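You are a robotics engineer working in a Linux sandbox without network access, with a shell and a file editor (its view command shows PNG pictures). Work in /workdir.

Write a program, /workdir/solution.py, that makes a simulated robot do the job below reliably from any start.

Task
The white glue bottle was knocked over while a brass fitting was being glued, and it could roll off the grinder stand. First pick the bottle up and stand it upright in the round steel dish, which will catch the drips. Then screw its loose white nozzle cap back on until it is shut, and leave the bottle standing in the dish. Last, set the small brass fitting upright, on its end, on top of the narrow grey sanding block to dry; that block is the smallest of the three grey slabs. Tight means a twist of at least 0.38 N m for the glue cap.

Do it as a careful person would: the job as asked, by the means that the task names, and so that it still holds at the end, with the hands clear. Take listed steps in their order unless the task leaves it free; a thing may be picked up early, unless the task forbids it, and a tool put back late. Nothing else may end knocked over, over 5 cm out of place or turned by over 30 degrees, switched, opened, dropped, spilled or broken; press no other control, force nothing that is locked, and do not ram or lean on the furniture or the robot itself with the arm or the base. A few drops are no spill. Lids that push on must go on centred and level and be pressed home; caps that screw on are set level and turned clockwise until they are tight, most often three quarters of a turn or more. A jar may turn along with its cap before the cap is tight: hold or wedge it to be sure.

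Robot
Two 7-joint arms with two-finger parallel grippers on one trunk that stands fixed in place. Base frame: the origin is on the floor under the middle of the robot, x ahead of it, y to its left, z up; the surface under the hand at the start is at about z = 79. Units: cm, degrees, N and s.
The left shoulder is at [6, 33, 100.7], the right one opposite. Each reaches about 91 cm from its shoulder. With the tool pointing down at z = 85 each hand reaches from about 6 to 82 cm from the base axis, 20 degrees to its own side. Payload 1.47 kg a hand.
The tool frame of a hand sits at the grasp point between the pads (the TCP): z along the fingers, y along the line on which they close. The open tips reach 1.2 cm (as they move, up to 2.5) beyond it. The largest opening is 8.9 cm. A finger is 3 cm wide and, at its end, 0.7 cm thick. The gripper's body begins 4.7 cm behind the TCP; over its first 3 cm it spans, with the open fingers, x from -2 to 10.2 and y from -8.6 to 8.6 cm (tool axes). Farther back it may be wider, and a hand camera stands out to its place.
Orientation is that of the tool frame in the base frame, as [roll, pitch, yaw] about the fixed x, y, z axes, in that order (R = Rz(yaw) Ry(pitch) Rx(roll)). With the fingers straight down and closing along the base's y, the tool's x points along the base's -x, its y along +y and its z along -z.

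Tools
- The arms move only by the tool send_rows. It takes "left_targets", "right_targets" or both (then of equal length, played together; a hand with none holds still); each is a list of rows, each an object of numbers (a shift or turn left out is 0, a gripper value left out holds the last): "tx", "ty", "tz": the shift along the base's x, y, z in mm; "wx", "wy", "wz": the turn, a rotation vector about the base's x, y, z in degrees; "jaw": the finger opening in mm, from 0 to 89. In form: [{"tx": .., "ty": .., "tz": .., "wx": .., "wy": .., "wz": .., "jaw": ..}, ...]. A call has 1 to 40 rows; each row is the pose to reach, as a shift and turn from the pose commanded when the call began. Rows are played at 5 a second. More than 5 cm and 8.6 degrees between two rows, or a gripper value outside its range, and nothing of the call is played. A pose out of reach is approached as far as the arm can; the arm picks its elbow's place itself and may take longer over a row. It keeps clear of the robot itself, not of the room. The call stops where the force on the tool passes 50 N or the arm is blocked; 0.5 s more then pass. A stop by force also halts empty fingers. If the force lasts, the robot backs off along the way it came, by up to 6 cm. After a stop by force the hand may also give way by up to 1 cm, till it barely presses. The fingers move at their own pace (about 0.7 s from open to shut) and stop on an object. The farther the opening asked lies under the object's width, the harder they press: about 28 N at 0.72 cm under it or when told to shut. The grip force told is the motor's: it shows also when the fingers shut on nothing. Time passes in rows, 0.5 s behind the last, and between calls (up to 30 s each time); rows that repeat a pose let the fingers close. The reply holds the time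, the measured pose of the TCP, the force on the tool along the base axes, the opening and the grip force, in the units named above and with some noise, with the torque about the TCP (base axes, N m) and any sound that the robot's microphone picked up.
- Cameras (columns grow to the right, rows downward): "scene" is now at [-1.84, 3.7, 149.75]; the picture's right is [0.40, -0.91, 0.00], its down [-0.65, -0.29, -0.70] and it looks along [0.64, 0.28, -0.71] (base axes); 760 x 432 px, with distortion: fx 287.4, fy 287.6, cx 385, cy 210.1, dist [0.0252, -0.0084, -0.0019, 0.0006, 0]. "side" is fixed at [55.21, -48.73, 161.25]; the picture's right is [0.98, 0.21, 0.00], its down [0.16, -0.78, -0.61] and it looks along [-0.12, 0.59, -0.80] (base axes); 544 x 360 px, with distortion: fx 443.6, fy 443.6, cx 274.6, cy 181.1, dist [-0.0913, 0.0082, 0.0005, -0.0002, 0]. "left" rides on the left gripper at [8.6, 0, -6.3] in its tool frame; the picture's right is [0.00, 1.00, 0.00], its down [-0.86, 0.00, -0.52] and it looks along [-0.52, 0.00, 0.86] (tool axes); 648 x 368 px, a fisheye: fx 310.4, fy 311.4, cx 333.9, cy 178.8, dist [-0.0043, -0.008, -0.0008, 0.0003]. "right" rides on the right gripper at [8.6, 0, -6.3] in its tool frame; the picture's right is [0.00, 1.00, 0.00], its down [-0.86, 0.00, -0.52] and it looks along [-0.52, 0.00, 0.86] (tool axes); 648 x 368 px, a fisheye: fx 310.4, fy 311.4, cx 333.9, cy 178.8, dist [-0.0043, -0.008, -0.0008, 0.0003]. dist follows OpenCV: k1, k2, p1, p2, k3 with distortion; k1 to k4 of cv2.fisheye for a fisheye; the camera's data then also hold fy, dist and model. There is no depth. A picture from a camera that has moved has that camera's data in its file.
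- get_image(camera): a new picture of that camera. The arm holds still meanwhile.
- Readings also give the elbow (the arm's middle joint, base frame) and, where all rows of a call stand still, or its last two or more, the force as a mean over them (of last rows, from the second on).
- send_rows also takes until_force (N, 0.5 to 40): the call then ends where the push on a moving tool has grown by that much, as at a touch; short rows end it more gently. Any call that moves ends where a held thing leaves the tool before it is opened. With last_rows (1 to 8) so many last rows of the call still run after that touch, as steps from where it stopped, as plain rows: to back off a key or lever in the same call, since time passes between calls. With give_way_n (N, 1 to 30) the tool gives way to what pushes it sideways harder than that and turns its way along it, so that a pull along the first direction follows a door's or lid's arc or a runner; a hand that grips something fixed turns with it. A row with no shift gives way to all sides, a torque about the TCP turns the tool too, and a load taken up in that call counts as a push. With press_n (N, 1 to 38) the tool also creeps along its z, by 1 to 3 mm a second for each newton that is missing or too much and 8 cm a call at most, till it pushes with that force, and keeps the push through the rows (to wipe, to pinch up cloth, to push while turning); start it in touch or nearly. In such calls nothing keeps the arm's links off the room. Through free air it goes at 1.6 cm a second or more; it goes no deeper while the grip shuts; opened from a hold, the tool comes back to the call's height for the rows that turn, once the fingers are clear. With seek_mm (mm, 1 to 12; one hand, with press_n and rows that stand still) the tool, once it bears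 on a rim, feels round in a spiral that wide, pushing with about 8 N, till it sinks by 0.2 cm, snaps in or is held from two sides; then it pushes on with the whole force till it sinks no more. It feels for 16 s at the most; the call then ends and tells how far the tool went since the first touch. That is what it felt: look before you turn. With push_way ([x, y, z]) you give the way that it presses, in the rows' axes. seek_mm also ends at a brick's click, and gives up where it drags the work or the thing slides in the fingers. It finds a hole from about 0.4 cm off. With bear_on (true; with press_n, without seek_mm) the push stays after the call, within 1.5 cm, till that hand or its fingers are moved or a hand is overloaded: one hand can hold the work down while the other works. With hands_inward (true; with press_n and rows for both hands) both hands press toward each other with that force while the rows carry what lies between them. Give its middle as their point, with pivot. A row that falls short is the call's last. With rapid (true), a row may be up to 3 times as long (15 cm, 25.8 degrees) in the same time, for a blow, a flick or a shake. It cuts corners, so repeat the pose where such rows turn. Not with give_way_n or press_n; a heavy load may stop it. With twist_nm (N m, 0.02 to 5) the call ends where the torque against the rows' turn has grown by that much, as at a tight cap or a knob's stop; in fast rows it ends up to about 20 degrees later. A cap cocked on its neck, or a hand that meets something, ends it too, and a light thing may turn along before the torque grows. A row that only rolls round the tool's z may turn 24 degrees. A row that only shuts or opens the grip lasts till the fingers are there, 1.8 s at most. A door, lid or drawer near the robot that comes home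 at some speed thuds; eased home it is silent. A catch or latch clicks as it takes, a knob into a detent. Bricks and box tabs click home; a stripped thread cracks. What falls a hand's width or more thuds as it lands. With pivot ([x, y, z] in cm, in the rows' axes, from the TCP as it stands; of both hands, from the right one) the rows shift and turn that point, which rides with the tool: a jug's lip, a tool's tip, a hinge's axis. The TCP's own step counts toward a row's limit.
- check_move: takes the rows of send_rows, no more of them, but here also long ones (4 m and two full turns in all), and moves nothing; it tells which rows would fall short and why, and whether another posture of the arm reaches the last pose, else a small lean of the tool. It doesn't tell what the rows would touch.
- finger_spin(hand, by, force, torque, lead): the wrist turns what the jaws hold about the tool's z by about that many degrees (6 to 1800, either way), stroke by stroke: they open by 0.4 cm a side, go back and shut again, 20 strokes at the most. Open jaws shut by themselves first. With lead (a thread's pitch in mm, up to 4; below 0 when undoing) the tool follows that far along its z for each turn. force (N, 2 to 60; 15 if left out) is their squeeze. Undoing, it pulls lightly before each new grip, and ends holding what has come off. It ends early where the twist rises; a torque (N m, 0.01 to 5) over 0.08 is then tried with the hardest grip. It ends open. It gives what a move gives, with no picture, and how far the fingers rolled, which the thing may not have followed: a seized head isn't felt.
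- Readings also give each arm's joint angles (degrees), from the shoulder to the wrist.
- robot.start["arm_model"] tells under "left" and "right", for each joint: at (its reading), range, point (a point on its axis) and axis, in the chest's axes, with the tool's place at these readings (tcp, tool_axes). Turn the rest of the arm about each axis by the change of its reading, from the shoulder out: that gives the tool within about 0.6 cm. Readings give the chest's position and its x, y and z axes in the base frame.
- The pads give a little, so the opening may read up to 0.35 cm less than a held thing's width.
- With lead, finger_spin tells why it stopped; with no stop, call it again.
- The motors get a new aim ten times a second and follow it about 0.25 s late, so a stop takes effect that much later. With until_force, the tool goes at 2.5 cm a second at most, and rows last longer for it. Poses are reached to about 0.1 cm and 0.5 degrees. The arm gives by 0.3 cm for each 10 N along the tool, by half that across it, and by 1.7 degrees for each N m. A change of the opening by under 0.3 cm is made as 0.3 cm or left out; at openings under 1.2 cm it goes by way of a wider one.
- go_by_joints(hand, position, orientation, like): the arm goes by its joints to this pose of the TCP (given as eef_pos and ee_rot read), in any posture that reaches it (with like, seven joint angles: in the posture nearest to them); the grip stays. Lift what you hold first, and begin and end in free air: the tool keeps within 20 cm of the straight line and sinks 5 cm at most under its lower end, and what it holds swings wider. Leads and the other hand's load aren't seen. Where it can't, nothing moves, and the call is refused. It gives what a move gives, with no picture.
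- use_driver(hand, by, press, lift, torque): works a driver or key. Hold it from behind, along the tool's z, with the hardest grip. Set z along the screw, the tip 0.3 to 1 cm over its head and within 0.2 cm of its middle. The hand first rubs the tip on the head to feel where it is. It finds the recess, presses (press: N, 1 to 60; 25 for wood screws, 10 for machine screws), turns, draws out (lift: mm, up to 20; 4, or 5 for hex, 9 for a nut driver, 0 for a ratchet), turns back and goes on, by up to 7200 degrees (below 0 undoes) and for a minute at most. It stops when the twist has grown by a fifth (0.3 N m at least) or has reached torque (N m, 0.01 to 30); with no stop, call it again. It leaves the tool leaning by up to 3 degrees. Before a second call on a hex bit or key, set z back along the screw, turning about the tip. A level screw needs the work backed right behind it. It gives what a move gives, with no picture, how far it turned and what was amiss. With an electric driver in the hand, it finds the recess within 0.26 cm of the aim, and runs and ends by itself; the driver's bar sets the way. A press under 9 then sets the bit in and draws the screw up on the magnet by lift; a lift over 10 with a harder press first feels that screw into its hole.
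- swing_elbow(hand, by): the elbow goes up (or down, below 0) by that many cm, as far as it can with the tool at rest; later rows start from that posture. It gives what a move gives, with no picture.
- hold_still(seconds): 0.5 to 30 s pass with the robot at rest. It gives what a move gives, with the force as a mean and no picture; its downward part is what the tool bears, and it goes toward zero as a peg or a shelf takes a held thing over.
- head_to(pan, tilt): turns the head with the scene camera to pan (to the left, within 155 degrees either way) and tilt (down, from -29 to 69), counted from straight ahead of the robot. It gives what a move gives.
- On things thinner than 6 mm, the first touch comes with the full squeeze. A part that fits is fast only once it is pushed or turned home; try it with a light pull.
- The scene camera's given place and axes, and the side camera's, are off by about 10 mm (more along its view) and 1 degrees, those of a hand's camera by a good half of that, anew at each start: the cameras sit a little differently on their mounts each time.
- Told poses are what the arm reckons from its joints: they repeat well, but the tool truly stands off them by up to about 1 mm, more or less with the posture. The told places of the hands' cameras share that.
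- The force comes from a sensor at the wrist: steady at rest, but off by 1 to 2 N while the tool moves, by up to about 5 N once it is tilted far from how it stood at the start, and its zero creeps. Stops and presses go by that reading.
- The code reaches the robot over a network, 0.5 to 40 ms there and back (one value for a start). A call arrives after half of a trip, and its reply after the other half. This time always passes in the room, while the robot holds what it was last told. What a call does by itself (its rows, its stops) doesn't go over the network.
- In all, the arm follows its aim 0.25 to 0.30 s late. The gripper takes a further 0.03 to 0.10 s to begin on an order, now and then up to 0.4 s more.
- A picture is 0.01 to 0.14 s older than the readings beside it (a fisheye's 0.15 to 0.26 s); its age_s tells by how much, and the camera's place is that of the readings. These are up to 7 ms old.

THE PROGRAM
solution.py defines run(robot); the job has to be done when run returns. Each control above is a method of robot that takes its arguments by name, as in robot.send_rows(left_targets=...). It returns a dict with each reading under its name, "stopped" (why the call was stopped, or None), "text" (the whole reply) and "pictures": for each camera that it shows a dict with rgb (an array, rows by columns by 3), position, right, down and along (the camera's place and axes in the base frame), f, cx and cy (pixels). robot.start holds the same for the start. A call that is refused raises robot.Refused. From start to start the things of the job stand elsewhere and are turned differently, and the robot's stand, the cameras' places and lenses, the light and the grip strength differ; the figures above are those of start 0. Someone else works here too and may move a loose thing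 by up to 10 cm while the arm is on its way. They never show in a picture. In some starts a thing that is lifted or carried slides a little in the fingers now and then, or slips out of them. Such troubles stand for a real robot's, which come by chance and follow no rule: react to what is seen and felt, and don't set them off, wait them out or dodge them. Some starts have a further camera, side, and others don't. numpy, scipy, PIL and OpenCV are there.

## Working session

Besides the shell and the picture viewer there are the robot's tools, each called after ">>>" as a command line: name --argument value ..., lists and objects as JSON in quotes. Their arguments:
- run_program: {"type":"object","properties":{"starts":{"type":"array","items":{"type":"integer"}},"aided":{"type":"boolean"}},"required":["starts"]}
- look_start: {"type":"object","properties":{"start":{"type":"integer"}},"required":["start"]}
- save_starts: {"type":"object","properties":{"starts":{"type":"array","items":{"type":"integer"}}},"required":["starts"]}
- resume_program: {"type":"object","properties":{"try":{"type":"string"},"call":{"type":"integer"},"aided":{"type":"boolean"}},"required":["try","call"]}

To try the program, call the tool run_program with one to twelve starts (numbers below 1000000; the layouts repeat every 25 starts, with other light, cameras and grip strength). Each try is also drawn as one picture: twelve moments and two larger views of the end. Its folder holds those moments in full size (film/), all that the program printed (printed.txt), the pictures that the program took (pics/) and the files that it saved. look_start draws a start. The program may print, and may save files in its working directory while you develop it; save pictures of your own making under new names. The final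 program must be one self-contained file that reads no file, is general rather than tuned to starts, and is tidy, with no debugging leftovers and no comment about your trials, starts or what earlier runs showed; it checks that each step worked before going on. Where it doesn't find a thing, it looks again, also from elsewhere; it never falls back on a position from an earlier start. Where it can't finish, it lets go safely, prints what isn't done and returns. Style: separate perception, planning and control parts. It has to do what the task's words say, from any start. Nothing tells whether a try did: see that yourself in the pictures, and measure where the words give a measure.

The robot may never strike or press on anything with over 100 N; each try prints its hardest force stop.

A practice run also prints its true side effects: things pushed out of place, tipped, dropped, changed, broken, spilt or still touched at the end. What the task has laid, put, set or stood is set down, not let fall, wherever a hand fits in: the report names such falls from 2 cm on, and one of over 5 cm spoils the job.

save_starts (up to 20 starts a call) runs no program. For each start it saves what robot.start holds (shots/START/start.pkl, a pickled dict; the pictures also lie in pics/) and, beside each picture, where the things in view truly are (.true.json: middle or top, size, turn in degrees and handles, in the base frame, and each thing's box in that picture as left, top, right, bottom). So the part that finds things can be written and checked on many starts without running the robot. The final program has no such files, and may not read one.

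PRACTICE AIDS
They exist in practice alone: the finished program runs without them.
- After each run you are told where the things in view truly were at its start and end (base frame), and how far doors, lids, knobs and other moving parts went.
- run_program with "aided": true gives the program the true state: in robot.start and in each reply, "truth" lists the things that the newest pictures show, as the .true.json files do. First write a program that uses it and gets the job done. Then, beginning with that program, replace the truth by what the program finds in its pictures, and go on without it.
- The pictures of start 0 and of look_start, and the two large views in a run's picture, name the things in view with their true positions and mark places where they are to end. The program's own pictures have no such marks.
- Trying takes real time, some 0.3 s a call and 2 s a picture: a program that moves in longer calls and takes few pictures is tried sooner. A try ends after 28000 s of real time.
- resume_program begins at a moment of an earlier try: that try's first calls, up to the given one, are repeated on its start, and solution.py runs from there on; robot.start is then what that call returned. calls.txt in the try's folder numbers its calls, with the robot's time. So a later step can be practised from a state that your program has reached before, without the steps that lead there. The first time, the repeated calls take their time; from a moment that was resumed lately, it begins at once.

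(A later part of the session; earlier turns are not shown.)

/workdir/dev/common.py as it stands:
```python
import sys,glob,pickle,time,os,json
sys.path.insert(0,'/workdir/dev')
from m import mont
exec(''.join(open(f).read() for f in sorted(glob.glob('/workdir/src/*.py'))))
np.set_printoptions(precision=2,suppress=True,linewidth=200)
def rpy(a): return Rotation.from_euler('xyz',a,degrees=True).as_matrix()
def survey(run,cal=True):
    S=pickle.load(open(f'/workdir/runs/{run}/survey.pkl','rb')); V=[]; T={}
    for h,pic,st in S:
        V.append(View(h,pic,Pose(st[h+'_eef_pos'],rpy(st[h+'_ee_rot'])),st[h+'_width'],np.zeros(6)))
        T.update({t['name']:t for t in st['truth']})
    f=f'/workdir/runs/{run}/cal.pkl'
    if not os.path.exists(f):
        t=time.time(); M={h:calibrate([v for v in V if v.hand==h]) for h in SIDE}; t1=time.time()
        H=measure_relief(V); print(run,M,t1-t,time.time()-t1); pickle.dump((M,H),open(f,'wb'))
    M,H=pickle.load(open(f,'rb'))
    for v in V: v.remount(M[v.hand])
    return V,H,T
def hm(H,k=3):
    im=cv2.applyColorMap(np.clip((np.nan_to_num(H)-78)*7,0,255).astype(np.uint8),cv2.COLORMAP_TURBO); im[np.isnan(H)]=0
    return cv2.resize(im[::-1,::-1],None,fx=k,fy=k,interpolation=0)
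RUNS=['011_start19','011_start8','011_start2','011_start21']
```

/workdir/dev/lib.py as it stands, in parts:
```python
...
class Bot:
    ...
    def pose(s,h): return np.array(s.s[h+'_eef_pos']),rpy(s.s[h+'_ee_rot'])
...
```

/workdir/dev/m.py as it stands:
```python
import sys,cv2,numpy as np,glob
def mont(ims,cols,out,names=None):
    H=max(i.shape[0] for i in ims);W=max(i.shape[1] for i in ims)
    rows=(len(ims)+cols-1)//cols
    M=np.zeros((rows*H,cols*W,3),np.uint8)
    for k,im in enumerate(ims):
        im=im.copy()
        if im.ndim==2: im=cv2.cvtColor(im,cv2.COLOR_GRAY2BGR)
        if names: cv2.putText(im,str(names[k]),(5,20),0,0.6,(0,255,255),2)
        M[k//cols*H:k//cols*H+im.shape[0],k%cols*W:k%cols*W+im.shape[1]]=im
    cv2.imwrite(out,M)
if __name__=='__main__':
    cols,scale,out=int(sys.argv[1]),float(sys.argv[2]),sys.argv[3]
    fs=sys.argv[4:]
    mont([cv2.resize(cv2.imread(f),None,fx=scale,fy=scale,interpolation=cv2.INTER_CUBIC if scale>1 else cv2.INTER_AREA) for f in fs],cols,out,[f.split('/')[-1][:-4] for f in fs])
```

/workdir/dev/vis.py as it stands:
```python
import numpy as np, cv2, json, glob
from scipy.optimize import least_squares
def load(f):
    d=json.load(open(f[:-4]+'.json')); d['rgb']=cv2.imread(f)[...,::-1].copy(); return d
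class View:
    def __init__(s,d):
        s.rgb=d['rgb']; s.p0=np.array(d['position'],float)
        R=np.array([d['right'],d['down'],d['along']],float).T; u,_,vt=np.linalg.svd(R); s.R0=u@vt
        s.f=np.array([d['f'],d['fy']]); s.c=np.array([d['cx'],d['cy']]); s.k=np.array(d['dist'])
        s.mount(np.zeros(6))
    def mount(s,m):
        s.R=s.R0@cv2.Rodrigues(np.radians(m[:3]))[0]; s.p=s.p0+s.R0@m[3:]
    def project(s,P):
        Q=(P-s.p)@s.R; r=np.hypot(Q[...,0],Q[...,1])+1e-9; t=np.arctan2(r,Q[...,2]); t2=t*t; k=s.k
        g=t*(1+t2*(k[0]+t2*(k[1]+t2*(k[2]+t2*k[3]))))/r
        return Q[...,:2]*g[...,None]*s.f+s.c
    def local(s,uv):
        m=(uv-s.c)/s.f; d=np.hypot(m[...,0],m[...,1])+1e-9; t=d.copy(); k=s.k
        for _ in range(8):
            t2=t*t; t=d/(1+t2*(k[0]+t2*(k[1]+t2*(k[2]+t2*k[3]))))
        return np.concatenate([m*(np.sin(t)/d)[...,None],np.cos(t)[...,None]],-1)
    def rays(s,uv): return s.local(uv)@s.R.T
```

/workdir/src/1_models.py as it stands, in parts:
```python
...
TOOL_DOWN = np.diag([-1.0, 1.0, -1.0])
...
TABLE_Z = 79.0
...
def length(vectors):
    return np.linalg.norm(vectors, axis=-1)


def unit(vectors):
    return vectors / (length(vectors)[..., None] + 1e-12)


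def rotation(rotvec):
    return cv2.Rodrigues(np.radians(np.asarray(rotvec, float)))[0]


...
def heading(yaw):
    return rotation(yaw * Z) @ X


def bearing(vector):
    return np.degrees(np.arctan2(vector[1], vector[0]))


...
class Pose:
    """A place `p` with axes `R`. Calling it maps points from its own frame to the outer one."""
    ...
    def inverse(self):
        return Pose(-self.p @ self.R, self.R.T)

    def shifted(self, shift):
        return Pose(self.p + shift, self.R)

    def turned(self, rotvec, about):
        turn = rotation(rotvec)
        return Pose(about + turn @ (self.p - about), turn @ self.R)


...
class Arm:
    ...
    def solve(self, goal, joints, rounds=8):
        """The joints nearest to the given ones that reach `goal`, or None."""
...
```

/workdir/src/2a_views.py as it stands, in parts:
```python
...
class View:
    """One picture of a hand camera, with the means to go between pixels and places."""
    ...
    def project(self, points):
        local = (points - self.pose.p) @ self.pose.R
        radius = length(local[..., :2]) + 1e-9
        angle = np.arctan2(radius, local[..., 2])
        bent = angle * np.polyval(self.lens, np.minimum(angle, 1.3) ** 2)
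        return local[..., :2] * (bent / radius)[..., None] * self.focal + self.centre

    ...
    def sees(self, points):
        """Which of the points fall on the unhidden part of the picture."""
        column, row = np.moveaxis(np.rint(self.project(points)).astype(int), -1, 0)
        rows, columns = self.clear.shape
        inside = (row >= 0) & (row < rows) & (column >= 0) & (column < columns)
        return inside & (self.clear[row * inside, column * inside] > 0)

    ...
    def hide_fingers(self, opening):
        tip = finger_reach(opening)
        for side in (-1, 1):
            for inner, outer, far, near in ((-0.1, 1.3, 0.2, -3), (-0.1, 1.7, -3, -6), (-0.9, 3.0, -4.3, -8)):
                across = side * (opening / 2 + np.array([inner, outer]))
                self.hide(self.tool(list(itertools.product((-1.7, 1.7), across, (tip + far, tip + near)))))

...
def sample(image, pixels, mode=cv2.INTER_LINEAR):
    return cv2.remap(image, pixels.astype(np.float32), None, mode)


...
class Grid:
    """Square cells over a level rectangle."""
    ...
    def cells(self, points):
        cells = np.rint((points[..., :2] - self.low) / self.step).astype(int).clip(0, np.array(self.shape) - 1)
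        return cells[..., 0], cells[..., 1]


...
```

View /tmp/a.png

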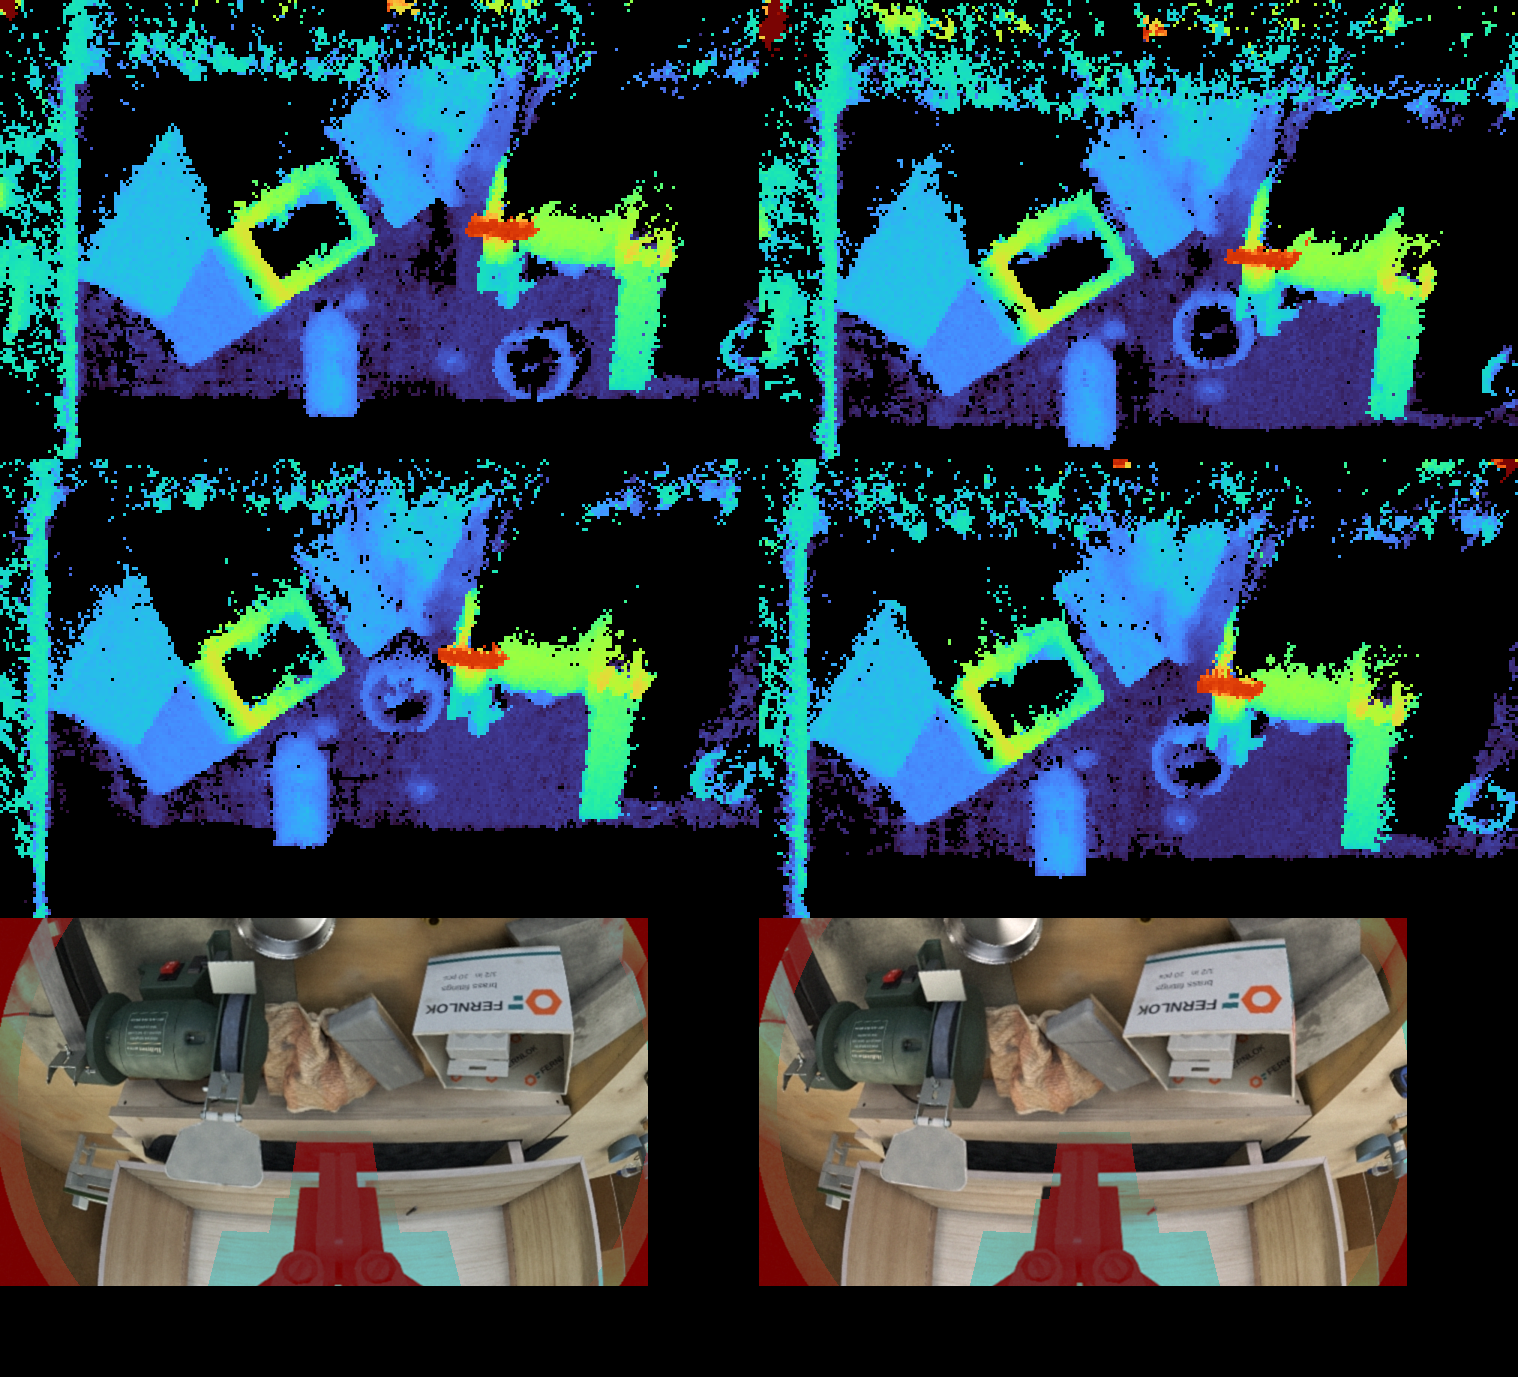

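```bash
cd /workdir && sed -i 's/((-0.1, 1.3, 0.2, -3), (-0.1, 1.7, -3, -6), (-0.9, 3.0, -4.3, -8))/((-0.1, 1.3, 0.2, -3), (-0.1, 1.8, -2.2, -6), (-0.7, 2.6, -4.6, -8))/' src/2a_views.py && cat > src/1b_shapes.py <<'EOF'
class RoundShape:
    """A solid of revolution about its own z. `profile` lists (radius, height) from the foot up."""

    CELL = 0.05

    def __init__(self, profile):
        profile = np.array(profile, float)
        self.corners = np.vstack([[0, profile[0, 1]], profile, [0, profile[-1, 1]]])
        self.normals = unit(np.diff(self.corners, axis=0))[:, ::-1] * [1, -1]
        self.radius, self.height = profile.max(0)
        self.middle = np.array([0, 0, self.height / 2])
        self.section = np.zeros(np.rint(profile.max(0) / self.CELL).astype(int)[::-1] + 2, np.uint8)
        cv2.fillPoly(self.section, [np.rint(self.corners / self.CELL).astype(np.int32)], 1)

    def contains(self, points):
        row = np.floor(points[..., 2] / self.CELL).astype(int).clip(-1, self.section.shape[0] - 1)
        column = np.ceil(length(points[..., :2]) / self.CELL).astype(int).clip(0, self.section.shape[1] - 1)
        return self.section[row, column] > 0

    def hull(self):
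        return np.array([r * heading(yaw) + h * Z for r, h in self.corners[1:-1] for yaw in range(0, 360, 30)])

    def outline(self, eye, spacing):
        """Points of the edges that are seen from `eye`, with the directions of those edges."""
        points, directions = [], []
        for (r, h), below, above in zip(self.corners[1:-1], self.normals, self.normals[1:]):
            angles = np.linspace(0, 2 * np.pi, int(2 * np.pi * r / spacing) + 2)[:-1]
            out = np.c_[np.cos(angles), np.sin(angles), 0 * angles]
            first, second = (n[0] * (out @ eye - r) + n[1] * (eye[2] - h) > 0 for n in (below, above))
            edge = (first != second) | (first & second & (below @ above < 0.5))
            points.append(r * out[edge] + h * Z)
            directions.append(np.cross(Z, out[edge]))
        for low, high, normal in zip(self.corners, self.corners[1:], self.normals):
            cosine = (normal @ low - normal[1] * eye[2]) / (normal[0] * length(eye[:2]) + 1e-9)
            count = int(round(length(high - low) / spacing))
            if abs(cosine) < 1 and count:
                steps = low + (np.arange(count)[:, None] + 0.5) / count * (high - low)
                for side in (-1, 1):
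                    plane = np.array([heading(bearing(eye) + side * np.degrees(np.arccos(cosine))), Z])
                    points.append(steps @ plane)
                    directions.append(np.tile(unit(high - low) @ plane, (count, 1)))
        points, directions = np.vstack(points), np.vstack(directions)
        sight = points + np.geomspace(0.5, self.height + self.radius, 14)[:, None, None] * unit(eye - points)
        inward = sight + 0.12 * unit(self.middle - sight) * [-1, -1, -1]
        seen = ~(self.contains(sight) & self.contains(inward)).any(0)
        return points[seen], directions[seen]


class SlabShape:
    """A box that lies on its own x-y plane."""

    def __init__(self, size):
        self.size = np.array(size, float)
        self.radius, self.height = length(self.size[:2]) / 2, self.size[2]
        self.middle = np.array([0, 0, self.height / 2])

    def contains(self, points):
        return (np.abs(points - self.middle) <= self.size / 2).all(-1)

    def outline(self, eye, spacing):
        """Points along the rim of the top face, with the rim's directions."""
        corners = self.size * [[0.5, 0.5, 1], [-0.5, 0.5, 1], [-0.5, -0.5, 1], [0.5, -0.5, 1]]
        sides = [np.linspace(a, b, int(length(b - a) / spacing))[1:-1] for a, b in zip(corners, np.roll(corners, 1, 0))]
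        return np.vstack(sides), np.vstack([np.tile(unit(side[-1] - side[0]), (len(side), 1)) for side in sides])


EOF
mv src/1_models.py src/1a_models.py
cat > /tmp/t.py <<'EOF'
exec(open('/workdir/dev/common.py').read())
from vis import load
V=[]
for f in sorted(glob.glob('runs/004_start0/pics/0*_right.png')):
    d=load(f); v=View('right',d,Pose([0,0,300],TOOL_DOWN),0,np.array([0.29,0.07,-0.14,0,0.33,0.11])); V.append(v)
S={'cap':(RoundShape([(1.8,0),(1.8,1.6),(0.5,2.2),(0.3,4.2)]),Pose([40,-10,79])),
'fit':(RoundShape([(1.05,0),(1.05,1.2),(1.3,1.2),(1.3,2.0),(1.05,2.0),(1.05,3.2)]),Pose([50,6,79])),
'dish':(RoundShape([(5,0),(6,4.2),(5.7,4.2),(4.8,1.4)]),Pose([52.9,-10.7,79])),
'bot':(RoundShape([(3.6,0),(3.6,12.6),(1.5,15.6),(1.5,16.6)]),Pose([31,10.1,82.6],rotation(90*Y)))}
ims=[]
for n,(s,P) in S.items():
    c=P(s.middle); vs=sorted([v for v in V if v.sees(c[None])[0] and length(v.project(c)-v.centre)<190],key=lambda v:length(v.pose.p-c))[:4]
    for v in vs:
        u=v.project(c); half=int(310*1.25*max(s.radius,s.height/2)/length(v.pose.p-c))+4; k=380/(2*half)
        M=np.array([[k,0,190-k*u[0]],[0,k,190-k*u[1]]]); im=cv2.warpAffine(v.rgb[...,::-1],M,(380,380),flags=cv2.INTER_CUBIC)
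        p,d=s.outline(P.inverse()(v.pose.p),0.1*s.radius+0.1)
        for q in v.project(P(p)): cv2.circle(im,tuple(np.rint(M@[*q,1]).astype(int).tolist()),1,(0,0,255),-1)
        ims.append(im)
mont(ims,4,'/tmp/a.png')
EOF
python3 /tmp/t.py
```

```text
(no output)
```

View /tmp/a.png

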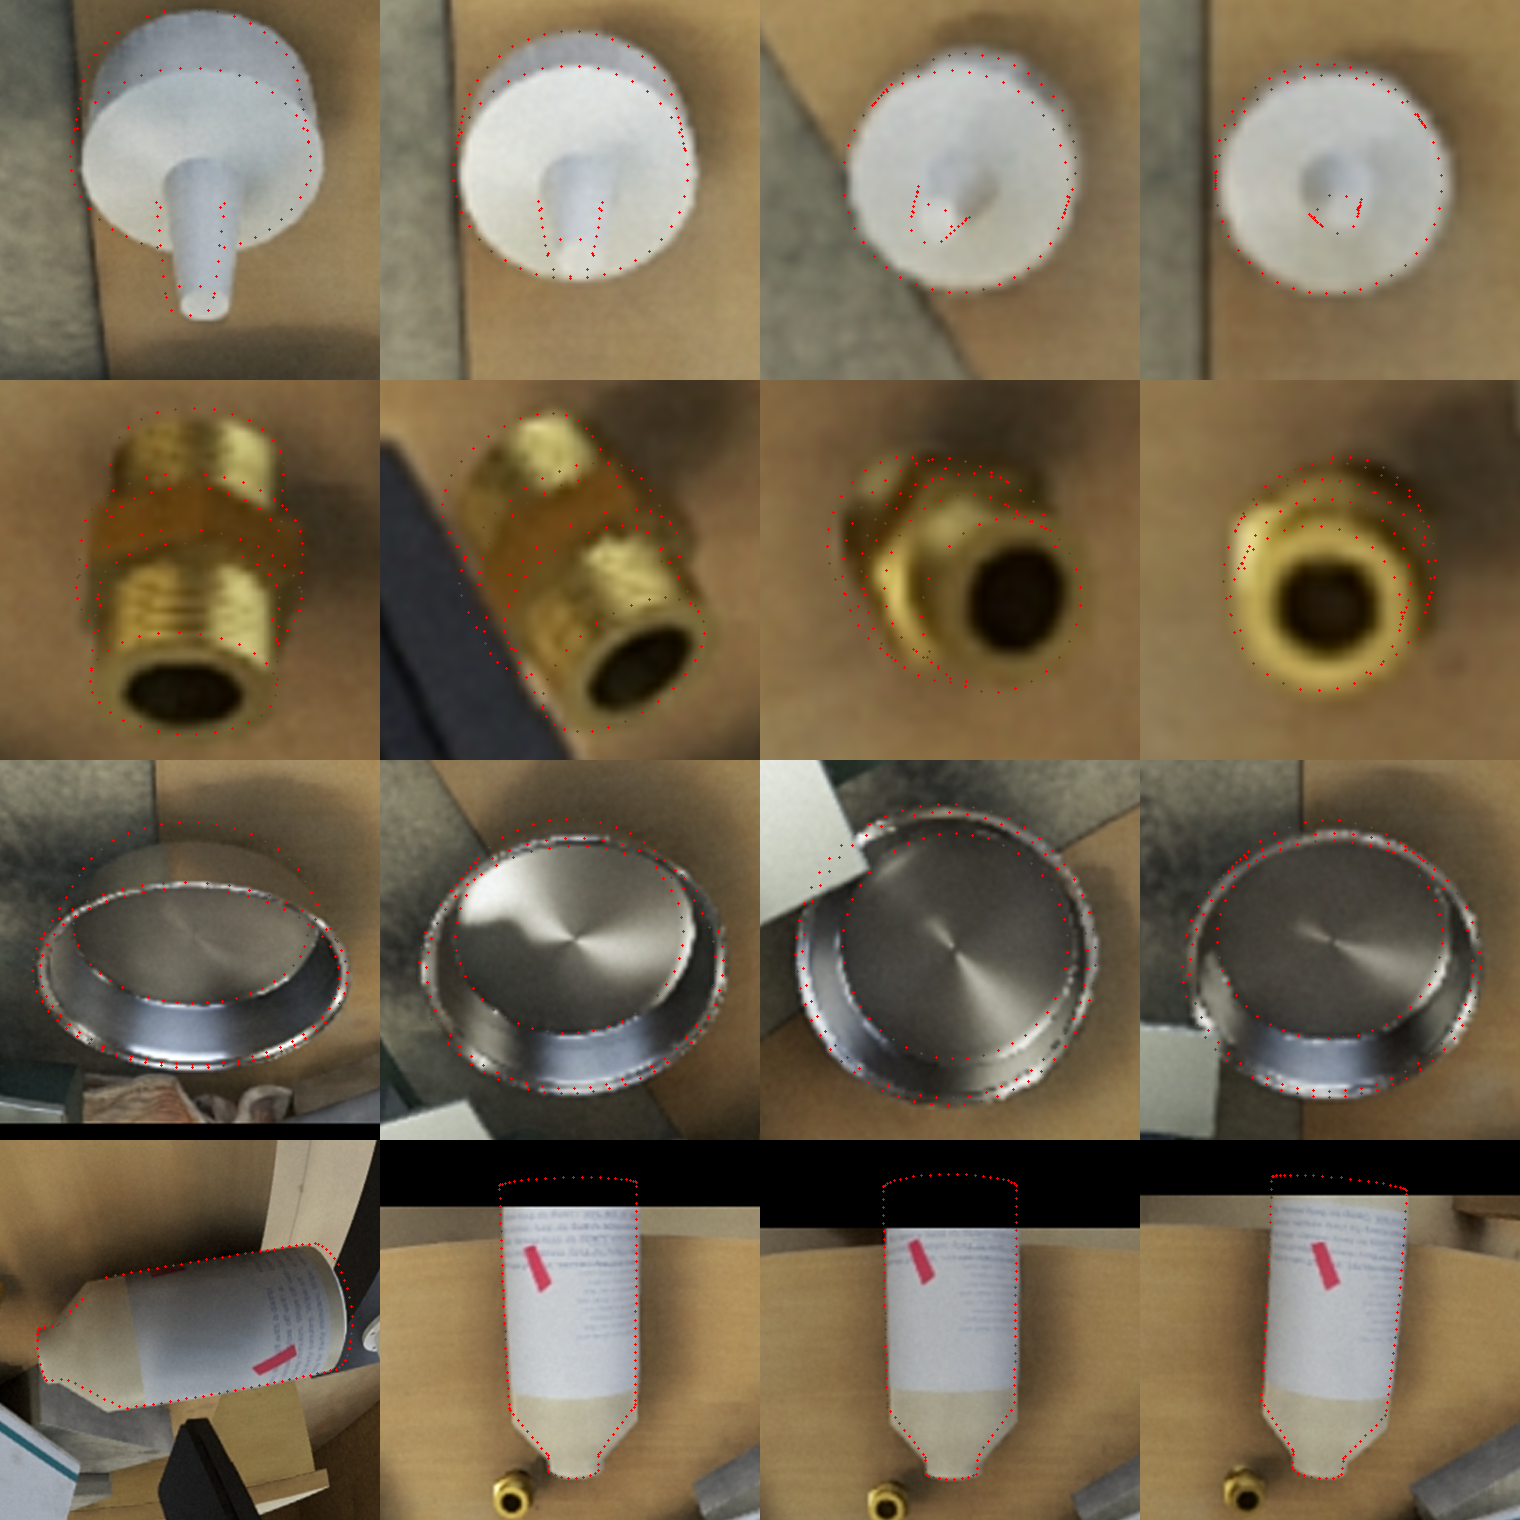

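```bash
cd /workdir && cat > src/1c_things.py <<'EOF'
@dataclass(frozen=True)
class Thing:
    """`colour` weighs log RGB so that the thing stands out (None: it shows by its edges).
    `rests` gives for each way it can lie its tilt and the height at which it is best seen."""
    name: str
    shape: object
    colour: tuple
    rests: tuple

    def resting(self, tilt, yaw, spot):
        """Its pose with its middle over `spot` and its lowest point at the height of that spot."""
        R = rotation(yaw * Z) @ rotation(tilt * Y)
        foot = (self.shape.hull() @ R.T)[:, 2].min() if tilt else 0.0
        return Pose(spot - (R @ self.shape.middle) * [1, 1, 0] - foot * Z, R)


WHITE, BRASS, GREY = (0, 0, 1), (-1, 2, -1), (-1, 0, 1)
DISH_FLOOR = 1.4
BOTTLE = Thing("glue bottle", RoundShape([(3.55, 0), (3.6, 12.8), (1.5, 15.7), (1.5, 16.6)]),
               WHITE, ((90, 3.6), (0, 9.0)))
CAP = Thing("glue cap", RoundShape([(1.8, 0), (1.8, 1.6), (0.55, 1.65), (0.3, 4.2)]),
            WHITE, ((0, 1.5), (90, 1.8), (120, 1.5)))
FITTING = Thing("brass fitting", RoundShape([(1.03, 0), (1.03, 1.2), (1.27, 1.2), (1.27, 2.0), (1.03, 2.0),
                                             (1.03, 3.2), (0.63, 3.2), (0.63, 0.3)]),
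                BRASS, ((0, 1.6), (90, 1.2)))
DISH = Thing("steel dish", RoundShape([(4.4, 0), (6.0, 4.2), (5.65, 4.2), (4.8, DISH_FLOOR)]), None, ((0, 4.1),))
BLOCK = Thing("sanding block", SlabShape((20.0, 8.3, 4.0)), GREY, ((0, 3.9),))


EOF
cat > src/2b_find.py <<'EOF'
@dataclass
class Sighting:
    """A fitted pose, and the share of its outline at which the pictures show an edge."""
    pose: Pose
    match: float


def scan_edges(shape, pose, views, frame, reach):
    """Edge strength across the projected outline, every half pixel up to `reach` pixels to each side,
    and by how many pixels each outline point moves for a shift or turn about the axes of `frame`."""
    offsets = np.arange(-reach - 0.5, reach + 0.75, 0.5)[:, None]
    strengths, gains = [np.zeros((0, len(offsets) - 2))], [np.zeros((0, 6))]
    for view in views:
        eye = pose.inverse()(view.pose.p)
        points, directions = shape.outline(eye, max(0.06 * shape.radius, length(eye) / 70))
        seen = view.sees(pose(points))
        if not seen.any():
            continue
        points, directions = pose(points[seen]), directions[seen] @ pose.R.T
        pixels = view.project(points)
        slopes = np.stack([100 * (view.project(points + 0.01 * axis) - pixels) for axis in (X, Y, Z)], -1)
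        along = unit(np.einsum("nij,nj->ni", slopes, directions))
        across = along[:, ::-1] * [1, -1]
        lines = sum(sample(view.smooth, (pixels + step * along)[:, None] + offsets * across[:, None])
                    for step in (-1.5, 0, 1.5)) / 3
        strengths.append(length(lines[:, 2:] - lines[:, :-2]) / (lines.mean((1, 2))[:, None] + 30))
        pull = np.einsum("ni,nij->nj", across, slopes)
        gains.append(np.c_[pull @ frame, np.radians(np.cross(points - pose(shape.middle), pull)) @ frame])
    return np.vstack(strengths), np.vstack(gains)


def fit_outline(shape, guess, views, doubt, frame=np.eye(3)):
    """Fit the shape's outline to the edges in the views.
    `doubt` says how far the guess may be off: three shifts and three turns, in the axes of `frame`."""
    doubt = np.array(doubt, float)

    def moved(change):
        shift, turn = frame @ (change * doubt)[:3], frame @ (change * doubt)[3:]
        return guess.turned(turn, guess(shape.middle)).shifted(shift)

    change, trials = np.zeros(6), np.random.default_rng(0).normal(size=(700, 6))
    for spread, blur, reach in ((1.0, 4.0, 40), (0.35, 2.0, 16), (0.12, 1.0, 8)):
        strength, gain = scan_edges(shape, moved(change), views, frame, reach)
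        if len(gain) < 12:
            return Sighting(guess, 0.0)
        evidence = ndimage.gaussian_filter1d(strength / (strength + 0.08), 2 * blur, axis=1)
        index = np.rint(2 * (reach + (spread * trials * doubt) @ gain.T)).astype(int).clip(0, 4 * reach)
        change = change + spread * trials[evidence[np.arange(len(gain)), index].sum(1).argmax()]

    for window in (2.5, 1.5, 1.0, 1.0):
        strength, gain = scan_edges(shape, moved(change), views, frame, 6)
        if len(gain) < 12:
            return Sighting(guess, 0.0)
        left, level, right = strength[:, :-2], strength[:, 1:-1], strength[:, 2:]
        offsets = np.arange(-5.5, 5.75, 0.5) + 0.25 * (right - left) / (2 * level - left - right).clip(1e-6)
        merit = ((level >= left) & (level > right)) * level / (level + 0.08) / (1 + (offsets / window) ** 2) ** 2
        best = (np.arange(len(gain)), merit.argmax(1))
        weight, miss, gain = merit[best], offsets[best].clip(-6, 6), gain * doubt
        change = change + np.linalg.solve(gain.T * weight @ gain + np.eye(6), gain.T @ (weight * miss) - change)
    return Sighting(moved(change), float(np.mean((weight > 0) & (np.abs(miss) < 1.2) & (level[best] > 0.035))))


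def top_view(thing, views, grid, z):
    """How strongly each cell at height `z` looks like the thing, in nearly all views that see it."""
    layers, points = [], grid.points(z)
    for view in views:
        tones = np.log(view.smooth + 8)
        if thing.colour:
            cue = tones @ np.array(thing.colour, np.float32)
        else:
            cue = cv2.morphologyEx(tones[..., 2], cv2.MORPH_GRADIENT, np.ones((3, 3))).clip(0, 0.8)
        cue -= np.median(cue[view.clear > 0])
        layers.append(np.where(view.sees(points), sample(cue, view.project(points)), np.inf))
    count = np.isfinite(layers).sum(0)
    lowest = np.take_along_axis(np.sort(layers, 0), (count // 4)[None], 0)[0]
    return np.where(count > 0, lowest, 0).astype(np.float32)


def contrast_map(picture, step, section):
    """How far the cells under `section` stand out from those round it, on its weakest sides."""
    gap = ndimage.distance_transform_edt(~ndimage.binary_fill_holes(section)) * step
    rows, columns = np.indices(section.shape) - len(section) // 2
    sector = np.floor(np.arctan2(rows, columns) / (2 * np.pi) * 6) % 6

    def mean_under(mask):
        return cv2.filter2D(picture, -1, mask.astype(np.float32) / mask.sum())

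    contrasts = [mean_under(section & (sector == k)) - mean_under((gap > 0.5) & (gap < 1.5) & (sector == k))
                 for k in range(6)]
    return np.sort(contrasts, 0)[:4].mean(0)


def propose(thing, rest, picture, grid, allowed, count):
    """The cells and yaws at which a top view looks most like the thing at this rest."""
    tilt, level = rest
    half = grid.step * np.ceil((max(thing.shape.radius, thing.shape.height / 2) * 1.15 + 1.5) / grid.step)
    patch = Grid((-half, -half), (half, half), grid.step).points(level)
    turnable = tilt or isinstance(thing.shape, SlabShape)
    yaws = np.arange(0, 360, 10 if half > 6 else 30) if turnable else [0]
    contrast = np.array([contrast_map(picture, grid.step, thing.shape.contains(
        thing.resting(tilt, yaw, np.zeros(3)).inverse()(patch))) for yaw in yaws])
    best = np.where(allowed, contrast.max(0), 0)
    peaks = np.argwhere((best == ndimage.maximum_filter(best, int(half / grid.step))) & (best > 0.4 * best.max()))
    peaks = sorted(map(tuple, peaks), key=lambda cell: -best[cell])[:count]
    return [(cell, yaws[contrast[(..., *cell)].argmax()], best[cell]) for cell in peaks]


def search(thing, views, grid, support, allowed):
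    """All likely poses of a round thing that rests at the height `support`, the best first."""
    found = []
    for tilt, level in thing.rests:
        picture = top_view(thing, views, grid, support + level)
        for cell, yaw, contrast in propose(thing, (tilt, level), picture, grid, allowed, 3):
            spot = np.r_[grid.xy[cell], support]
            nearest = sorted((view for view in views if view.sees(spot)), key=lambda view: length(view.pose.p - spot))
            for turn in (0, 180) if tilt else (0,):
                sighting = fit_outline(thing.shape, thing.resting(tilt, yaw + turn, spot), nearest[:6],
                                       (0.5, 0.5, 0.05, 0, 0, 25 / thing.shape.radius if tilt else 0))
                found.append((sighting, contrast))
    return sorted(found, key=lambda item: -item[0].match)


def search_slab(thing, views, relief):
    """Poses of a slab of the thing's size, as a plateau of its colour in the relief."""
    height = np.nan_to_num(ndimage.median_filter(np.nan_to_num(relief, nan=TABLE_Z), 3))
    raised = (height > TABLE_Z + thing.shape.height - 1) & (height < TABLE_Z + 3 * thing.shape.height)
    picture = top_view(thing, views, BENCH, height).clip(0) * raised
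    found = []
    for cell, yaw, contrast in propose(thing, thing.rests[0], picture, BENCH, raised, 4):
        top = ndimage.median_filter(height, 9)[cell]
        guess = thing.resting(0, yaw, np.r_[BENCH.xy[cell], top - thing.shape.height - 0.4])
        found.append((fit_outline(thing.shape, guess, views, (0.8, 0.8, 0.4, 0, 0, 5)), contrast))
    return sorted(found, key=lambda item: -item[0].match)


EOF
cat > /tmp/t.py <<'EOF'
exec(open('/workdir/dev/common.py').read())
N={BOTTLE:'wood glue bottle',CAP:'glue cap',FITTING:'brass fitting',DISH:'steel parts dish',BLOCK:'grey sanding block'}
for r in RUNS:
    V,H,T=survey(r); G=Grid((26,-50),(76,40),0.25); Hs=np.nan_to_num(H)[BENCH.cells(G.xy)]
    for th,n in N.items():
        t=time.time()
        F=search_slab(th,V,H) if th is BLOCK else search(th,V,G,79,Hs<79+th.shape.height+3)
        print(r[4:],th.name[-6:],f'{time.time()-t:.0f}s',*[f"| {s.pose(th.shape.middle)-T[n]['centre'] if length(s.pose(th.shape.middle)-T[n]['centre'])<2 else 'far'} t{s.pose.tilt:.0f} m{s.match:.2f} c{c:.2f}" for s,c in F[:4]])
EOF
python3 /tmp/t.py
```

```text
start19 bottle 5s | [ 0.13 -0.06  0.08] t90 m0.68 c0.83 | [-0.16 -0.06  0.09] t90 m0.56 c0.83 | far t90 m0.44 c0.34 | far t90 m0.41 c0.34
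start19 ue cap 4s | [0.02 0.02 0.  ] t0 m0.77 c0.56 | [ 0.79 -0.2  -0.82] t120 m0.46 c0.59 | far t120 m0.41 c0.34 | [-0.85 -0.76 -0.32] t90 m0.39 c0.47
start19 itting 3s | [ 0.05 -0.07  0.02] t0 m0.75 c0.26 | far t90 m0.54 c0.06 | far t90 m0.51 c0.06 | [ 0.48 -0.04 -0.34] t90 m0.47 c0.15
start19 l dish 1s | [0.05 0.08 0.1 ] t0 m0.66 c0.16
start19  block 3s | [-0.25  0.06 -0.33] t0 m0.77 c0.09 | far t0 m0.35 c0.08 | far t0 m0.34 c0.05 | far t0 m0.32 c0.04
start8 bottle 5s | [0.14 0.01 0.07] t90 m0.70 c0.82 | [-0.11  0.01  0.08] t90 m0.53 c0.82 | far t90 m0.41 c0.47 | far t0 m0.33 c0.84
start8 ue cap 4s | [-0.01  0.07  0.01] t0 m0.74 c0.65 | far t120 m0.55 c0.44 | far t0 m0.48 c0.35 | far t90 m0.47 c0.38
start8 itting 3s | [ 0.16 -0.07 -0.01] t0 m0.64 c0.27 | [ 0.29 -0.06 -0.32] t90 m0.47 c0.14 | far t90 m0.46 c0.07 | far t90 m0.46 c0.07
start8 l dish 1s | [ 0.01  0.08 -0.07] t0 m0.74 c0.17
start8  block 3s | [-0.15  0.17 -0.4 ] t0 m0.77 c0.08 | far t0 m0.32 c0.10 | far t0 m0.32 c0.05 | far t0 m0.30 c0.06
start2 bottle 5s | [ 0.32 -0.09  0.13] t90 m0.69 c0.90 | [-0.39 -0.07  0.06] t90 m0.57 c0.90 | far t90 m0.51 c0.44 | far t90 m0.46 c0.44
start2 ue cap 4s | [ 0.04 -0.03 -0.  ] t0 m0.81 c0.65 | far t120 m0.50 c0.60 | far t90 m0.49 c0.64 | [-0.72 -0.79 -0.8 ] t120 m0.48 c0.66
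start2 itting 3s | [ 0.07 -0.06  0.  ] t0 m0.76 c0.26 | [ 0.28  0.17 -0.34] t90 m0.55 c0.17 | [-0.61 -0.38 -0.34] t90 m0.47 c0.17 | far t0 m0.42 c0.12
start2 l dish 1s | [ 0.01 -0.06 -0.03] t0 m0.75 c0.16
start2  block 3s | far t0 m0.46 c0.07 | far t0 m0.35 c0.06 | far t0 m0.27 c0.05 | far t0 m0.24 c0.11
start21 bottle 4s | [ 0.32 -0.08  0.01] t90 m0.63 c0.84 | [-0.19 -0.07 -0.02] t90 m0.58 c0.84 | far t90 m0.44 c0.38 | far t90 m0.42 c0.35
start21 ue cap 5s | [ 0.09 -0.09 -0.03] t0 m0.79 c0.76 | far t120 m0.61 c0.52 | far t120 m0.50 c0.52 | far t90 m0.46 c0.47
start21 itting 2s | [ 0.05 -0.08 -0.03] t0 m0.74 c0.26 | [ 0.28 -0.12 -0.33] t90 m0.51 c0.18 | [ 0.33 -0.1  -0.33] t90 m0.51 c0.18 | far t90 m0.28 c0.07
start21 l dish 1s | [ 0.1  -0.04 -0.02] t0 m0.75 c0.14
start21  block 3s | [-0.03  0.01 -0.57] t0 m0.79 c0.09 | far t0 m0.48 c0.05 | far t0 m0.38 c0.06 | far t0 m0.37 c0.10
```

```bash
cd /workdir && cat >> dev/common.py <<'EOF'
N={BOTTLE:'wood glue bottle',CAP:'glue cap',FITTING:'brass fitting',DISH:'steel parts dish',BLOCK:'grey sanding block'}
def overlay(s,P,v,size=300,zoom=1.25):
    c=P(s.middle); u=v.project(c); half=int(310*zoom*max(s.radius,s.height/2)/length(v.pose.p-c))+4; k=size/(2*half)
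    M=np.array([[k,0,size/2-k*u[0]],[0,k,size/2-k*u[1]]]); src=v.rgb[...,::-1].copy(); src[...,0][v.clear==0]=150
    im=cv2.warpAffine(src,M,(size,size),flags=cv2.INTER_CUBIC)
    p,d=s.outline(P.inverse()(v.pose.p),0.1*s.radius+0.1)
    for q in v.project(P(p)): cv2.circle(im,tuple(np.rint(M@[*q,1]).astype(int).tolist()),1,(0,0,255),-1)
    return im
EOF
cat > /tmp/t.py <<'EOF'
exec(open('/workdir/dev/common.py').read())
ims=[]
for r in RUNS[2:]:
    V,H,T=survey(r)
    P=Pose(np.array(T[N[BLOCK]]['centre'])-2*Z,rotation(35*Z))
    ims+=[overlay(BLOCK.shape,P,V[k]) for k in (4,6,14)]
    height = np.nan_to_num(ndimage.median_filter(np.nan_to_num(H, nan=TABLE_Z), 3))
    p=top_view(BLOCK,V,BENCH,height); ims.append(cv2.resize(np.clip(128+p*200,0,255).astype(np.uint8)[::-1,::-1][:,70:220],(300,300)))
    P=Pose(np.array(T[N[BOTTLE]]['centre'])-8.3*X,rotation(90*Y))
    ims+=[overlay(BOTTLE.shape,P,V[k]) for k in (3,12,18,19)]
mont(ims,4,'/tmp/a.png')
EOF
python3 /tmp/t.py
```

```text
(no output)
```

View /tmp/a.png

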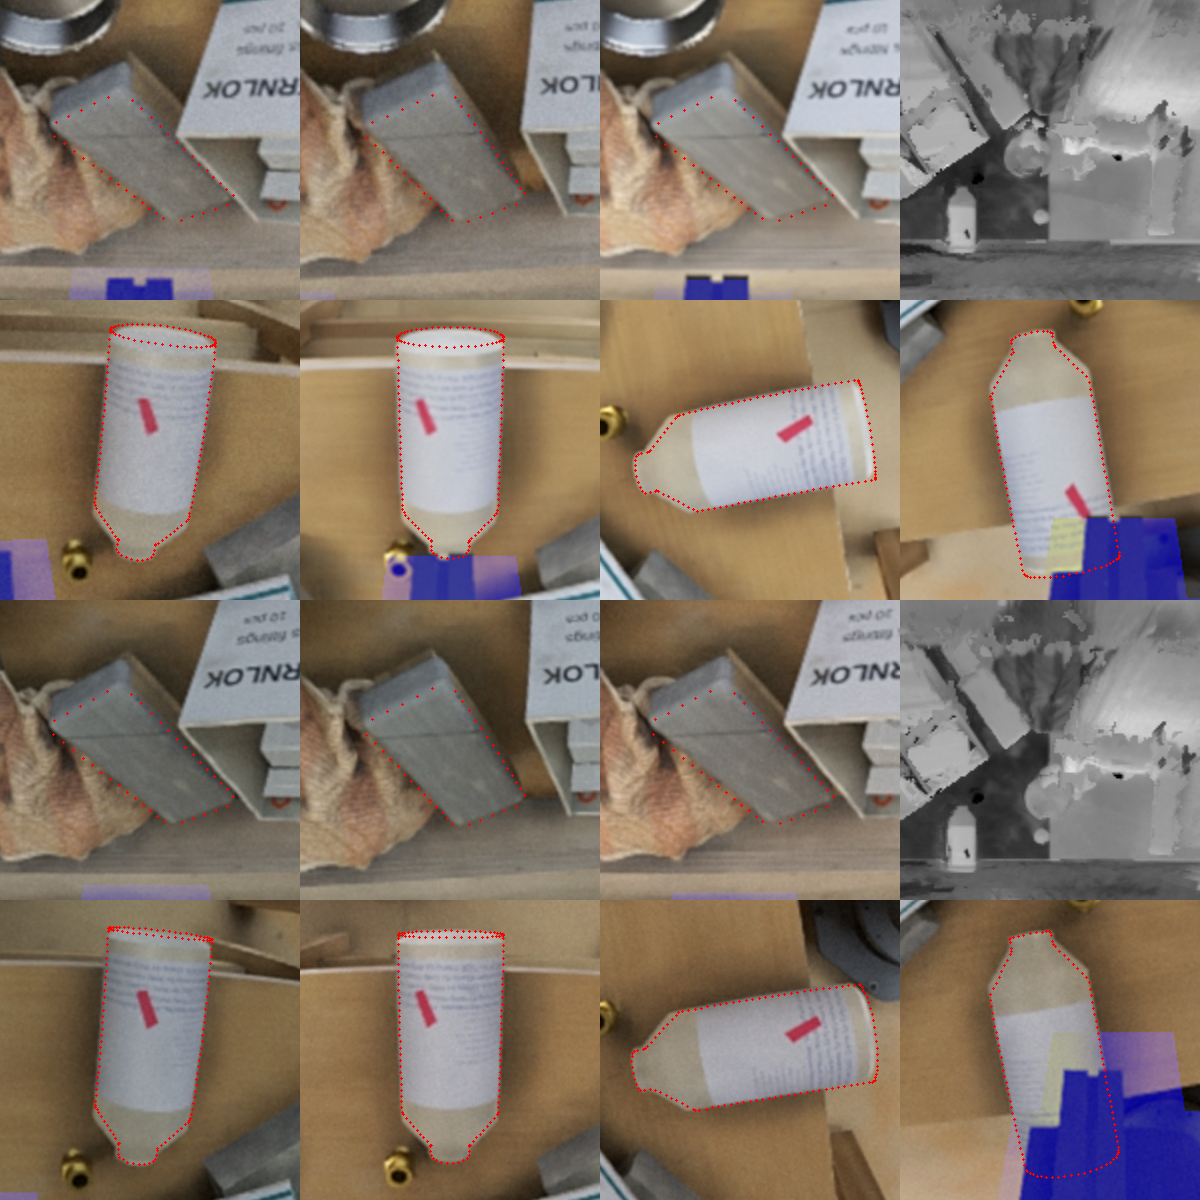

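```bash
cd /workdir && python3 - <<'EOF'
import re
s=open('src/2b_find.py').read()
s=s.replace("""    return Sighting(moved(change), float(np.mean((weight > 0) & (np.abs(miss) < 1.2) & (level[best] > 0.035))))""",
"""    sharpest = level[best] >= 0.7 * strength.max(1)
    return Sighting(moved(change), float(np.mean(sharpest & (np.abs(miss) < 1.2) & (level[best] > 0.03))))""")
s=s.replace("picture = top_view(thing, views, BENCH, height).clip(0) * raised","picture = top_view(thing, views, BENCH, height) - np.float32(0.3) * ~raised")
open('src/2b_find.py','w').write(s)
EOF
cat > /tmp/t.py <<'EOF'
exec(open('/workdir/dev/common.py').read())
from vis import load
D=[survey(r) for r in RUNS]
V0=[View('right',load(f),Pose([0,0,300],TOOL_DOWN),0,np.array([0.29,0.07,-0.14,0,0.33,0.11])) for f in sorted(glob.glob('runs/004_start0/pics/0*_right.png'))]
T0={t['name']:t for t in json.load(open('shots/0/pics/000_side.true.json'))['things']}
def cases(th,k):
    out=[]
    for V,T in [(d[0],d[2]) for d in D]+[(V0,T0)]*2:
        c=np.array(T[N[th]]['centre']); P=th.resting(90 if th is BOTTLE else 0,0,np.r_[c[:2],79])
        for v in sorted([v for v in V if v.sees(c)],key=lambda v:length(v.pose.p-c))[:k]:
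            out.append((v,fit_outline(th.shape,P,[v],(0.1,0.1,0.1,0,0,0.3)).pose))
    return out
def score(prof,C):
    s=RoundShape(prof); e=[]
    for v,P in C:
        st,_=scan_edges(s,P,[v],np.eye(3),1); e.append(st[:,2]/(st[:,2]+0.15))
    return np.concatenate(e).mean()
for th,mk,x in ((BOTTLE,lambda x:[(x[0],0),(x[1],x[2]),(x[3],x[4]),(x[3],16.6)],[3.55,3.6,12.8,1.5,15.7]),
  (CAP,lambda x:[(x[0],0),(x[1],x[2]),(x[3],x[4]),(x[5],4.2)],[1.8,1.8,1.6,0.55,1.65,0.3]),
  (FITTING,lambda x:[(x[0],0),(x[0],x[1]),(x[2],x[1]),(x[2],x[3]),(x[0],x[3]),(x[0],3.2),(x[4],3.2),(x[4],0.3)],[1.03,1.2,1.27,2.0,0.63]),
  (DISH,lambda x:[(x[0],0),(x[1],x[4]),(x[2],4.2),(x[3],1.4)],[4.4,6,5.65,4.8,4.2])):
    C=cases(th,3); x=np.array(x); b=score(mk(x),C); b0=b
    for st in (0.2,0.1,0.1,0.05,0.03):
        for i in range(len(x)):
            for sg in (1,-1):
                y=x.copy(); y[i]+=sg*st; s=score(mk(y),C)
                if s>b: x,b=y,s
    print(th.name,x,b0,b)
EOF
python3 /tmp/t.py
```

```text
glue bottle [ 3.53  3.65 13.15  1.55 15.98] 0.4838986763324159 0.5406458638034696
glue cap [1.8  1.8  1.6  0.15 2.05 0.3 ] 0.49257757144145153 0.5161138696200817
brass fitting [1.   0.97 1.02 2.12 0.58] 0.45607854003809484 0.4826659819221352
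steel dish [4.15 6.   5.73 5.   4.3 ] 0.47747946562298804 0.5302225820501345
```

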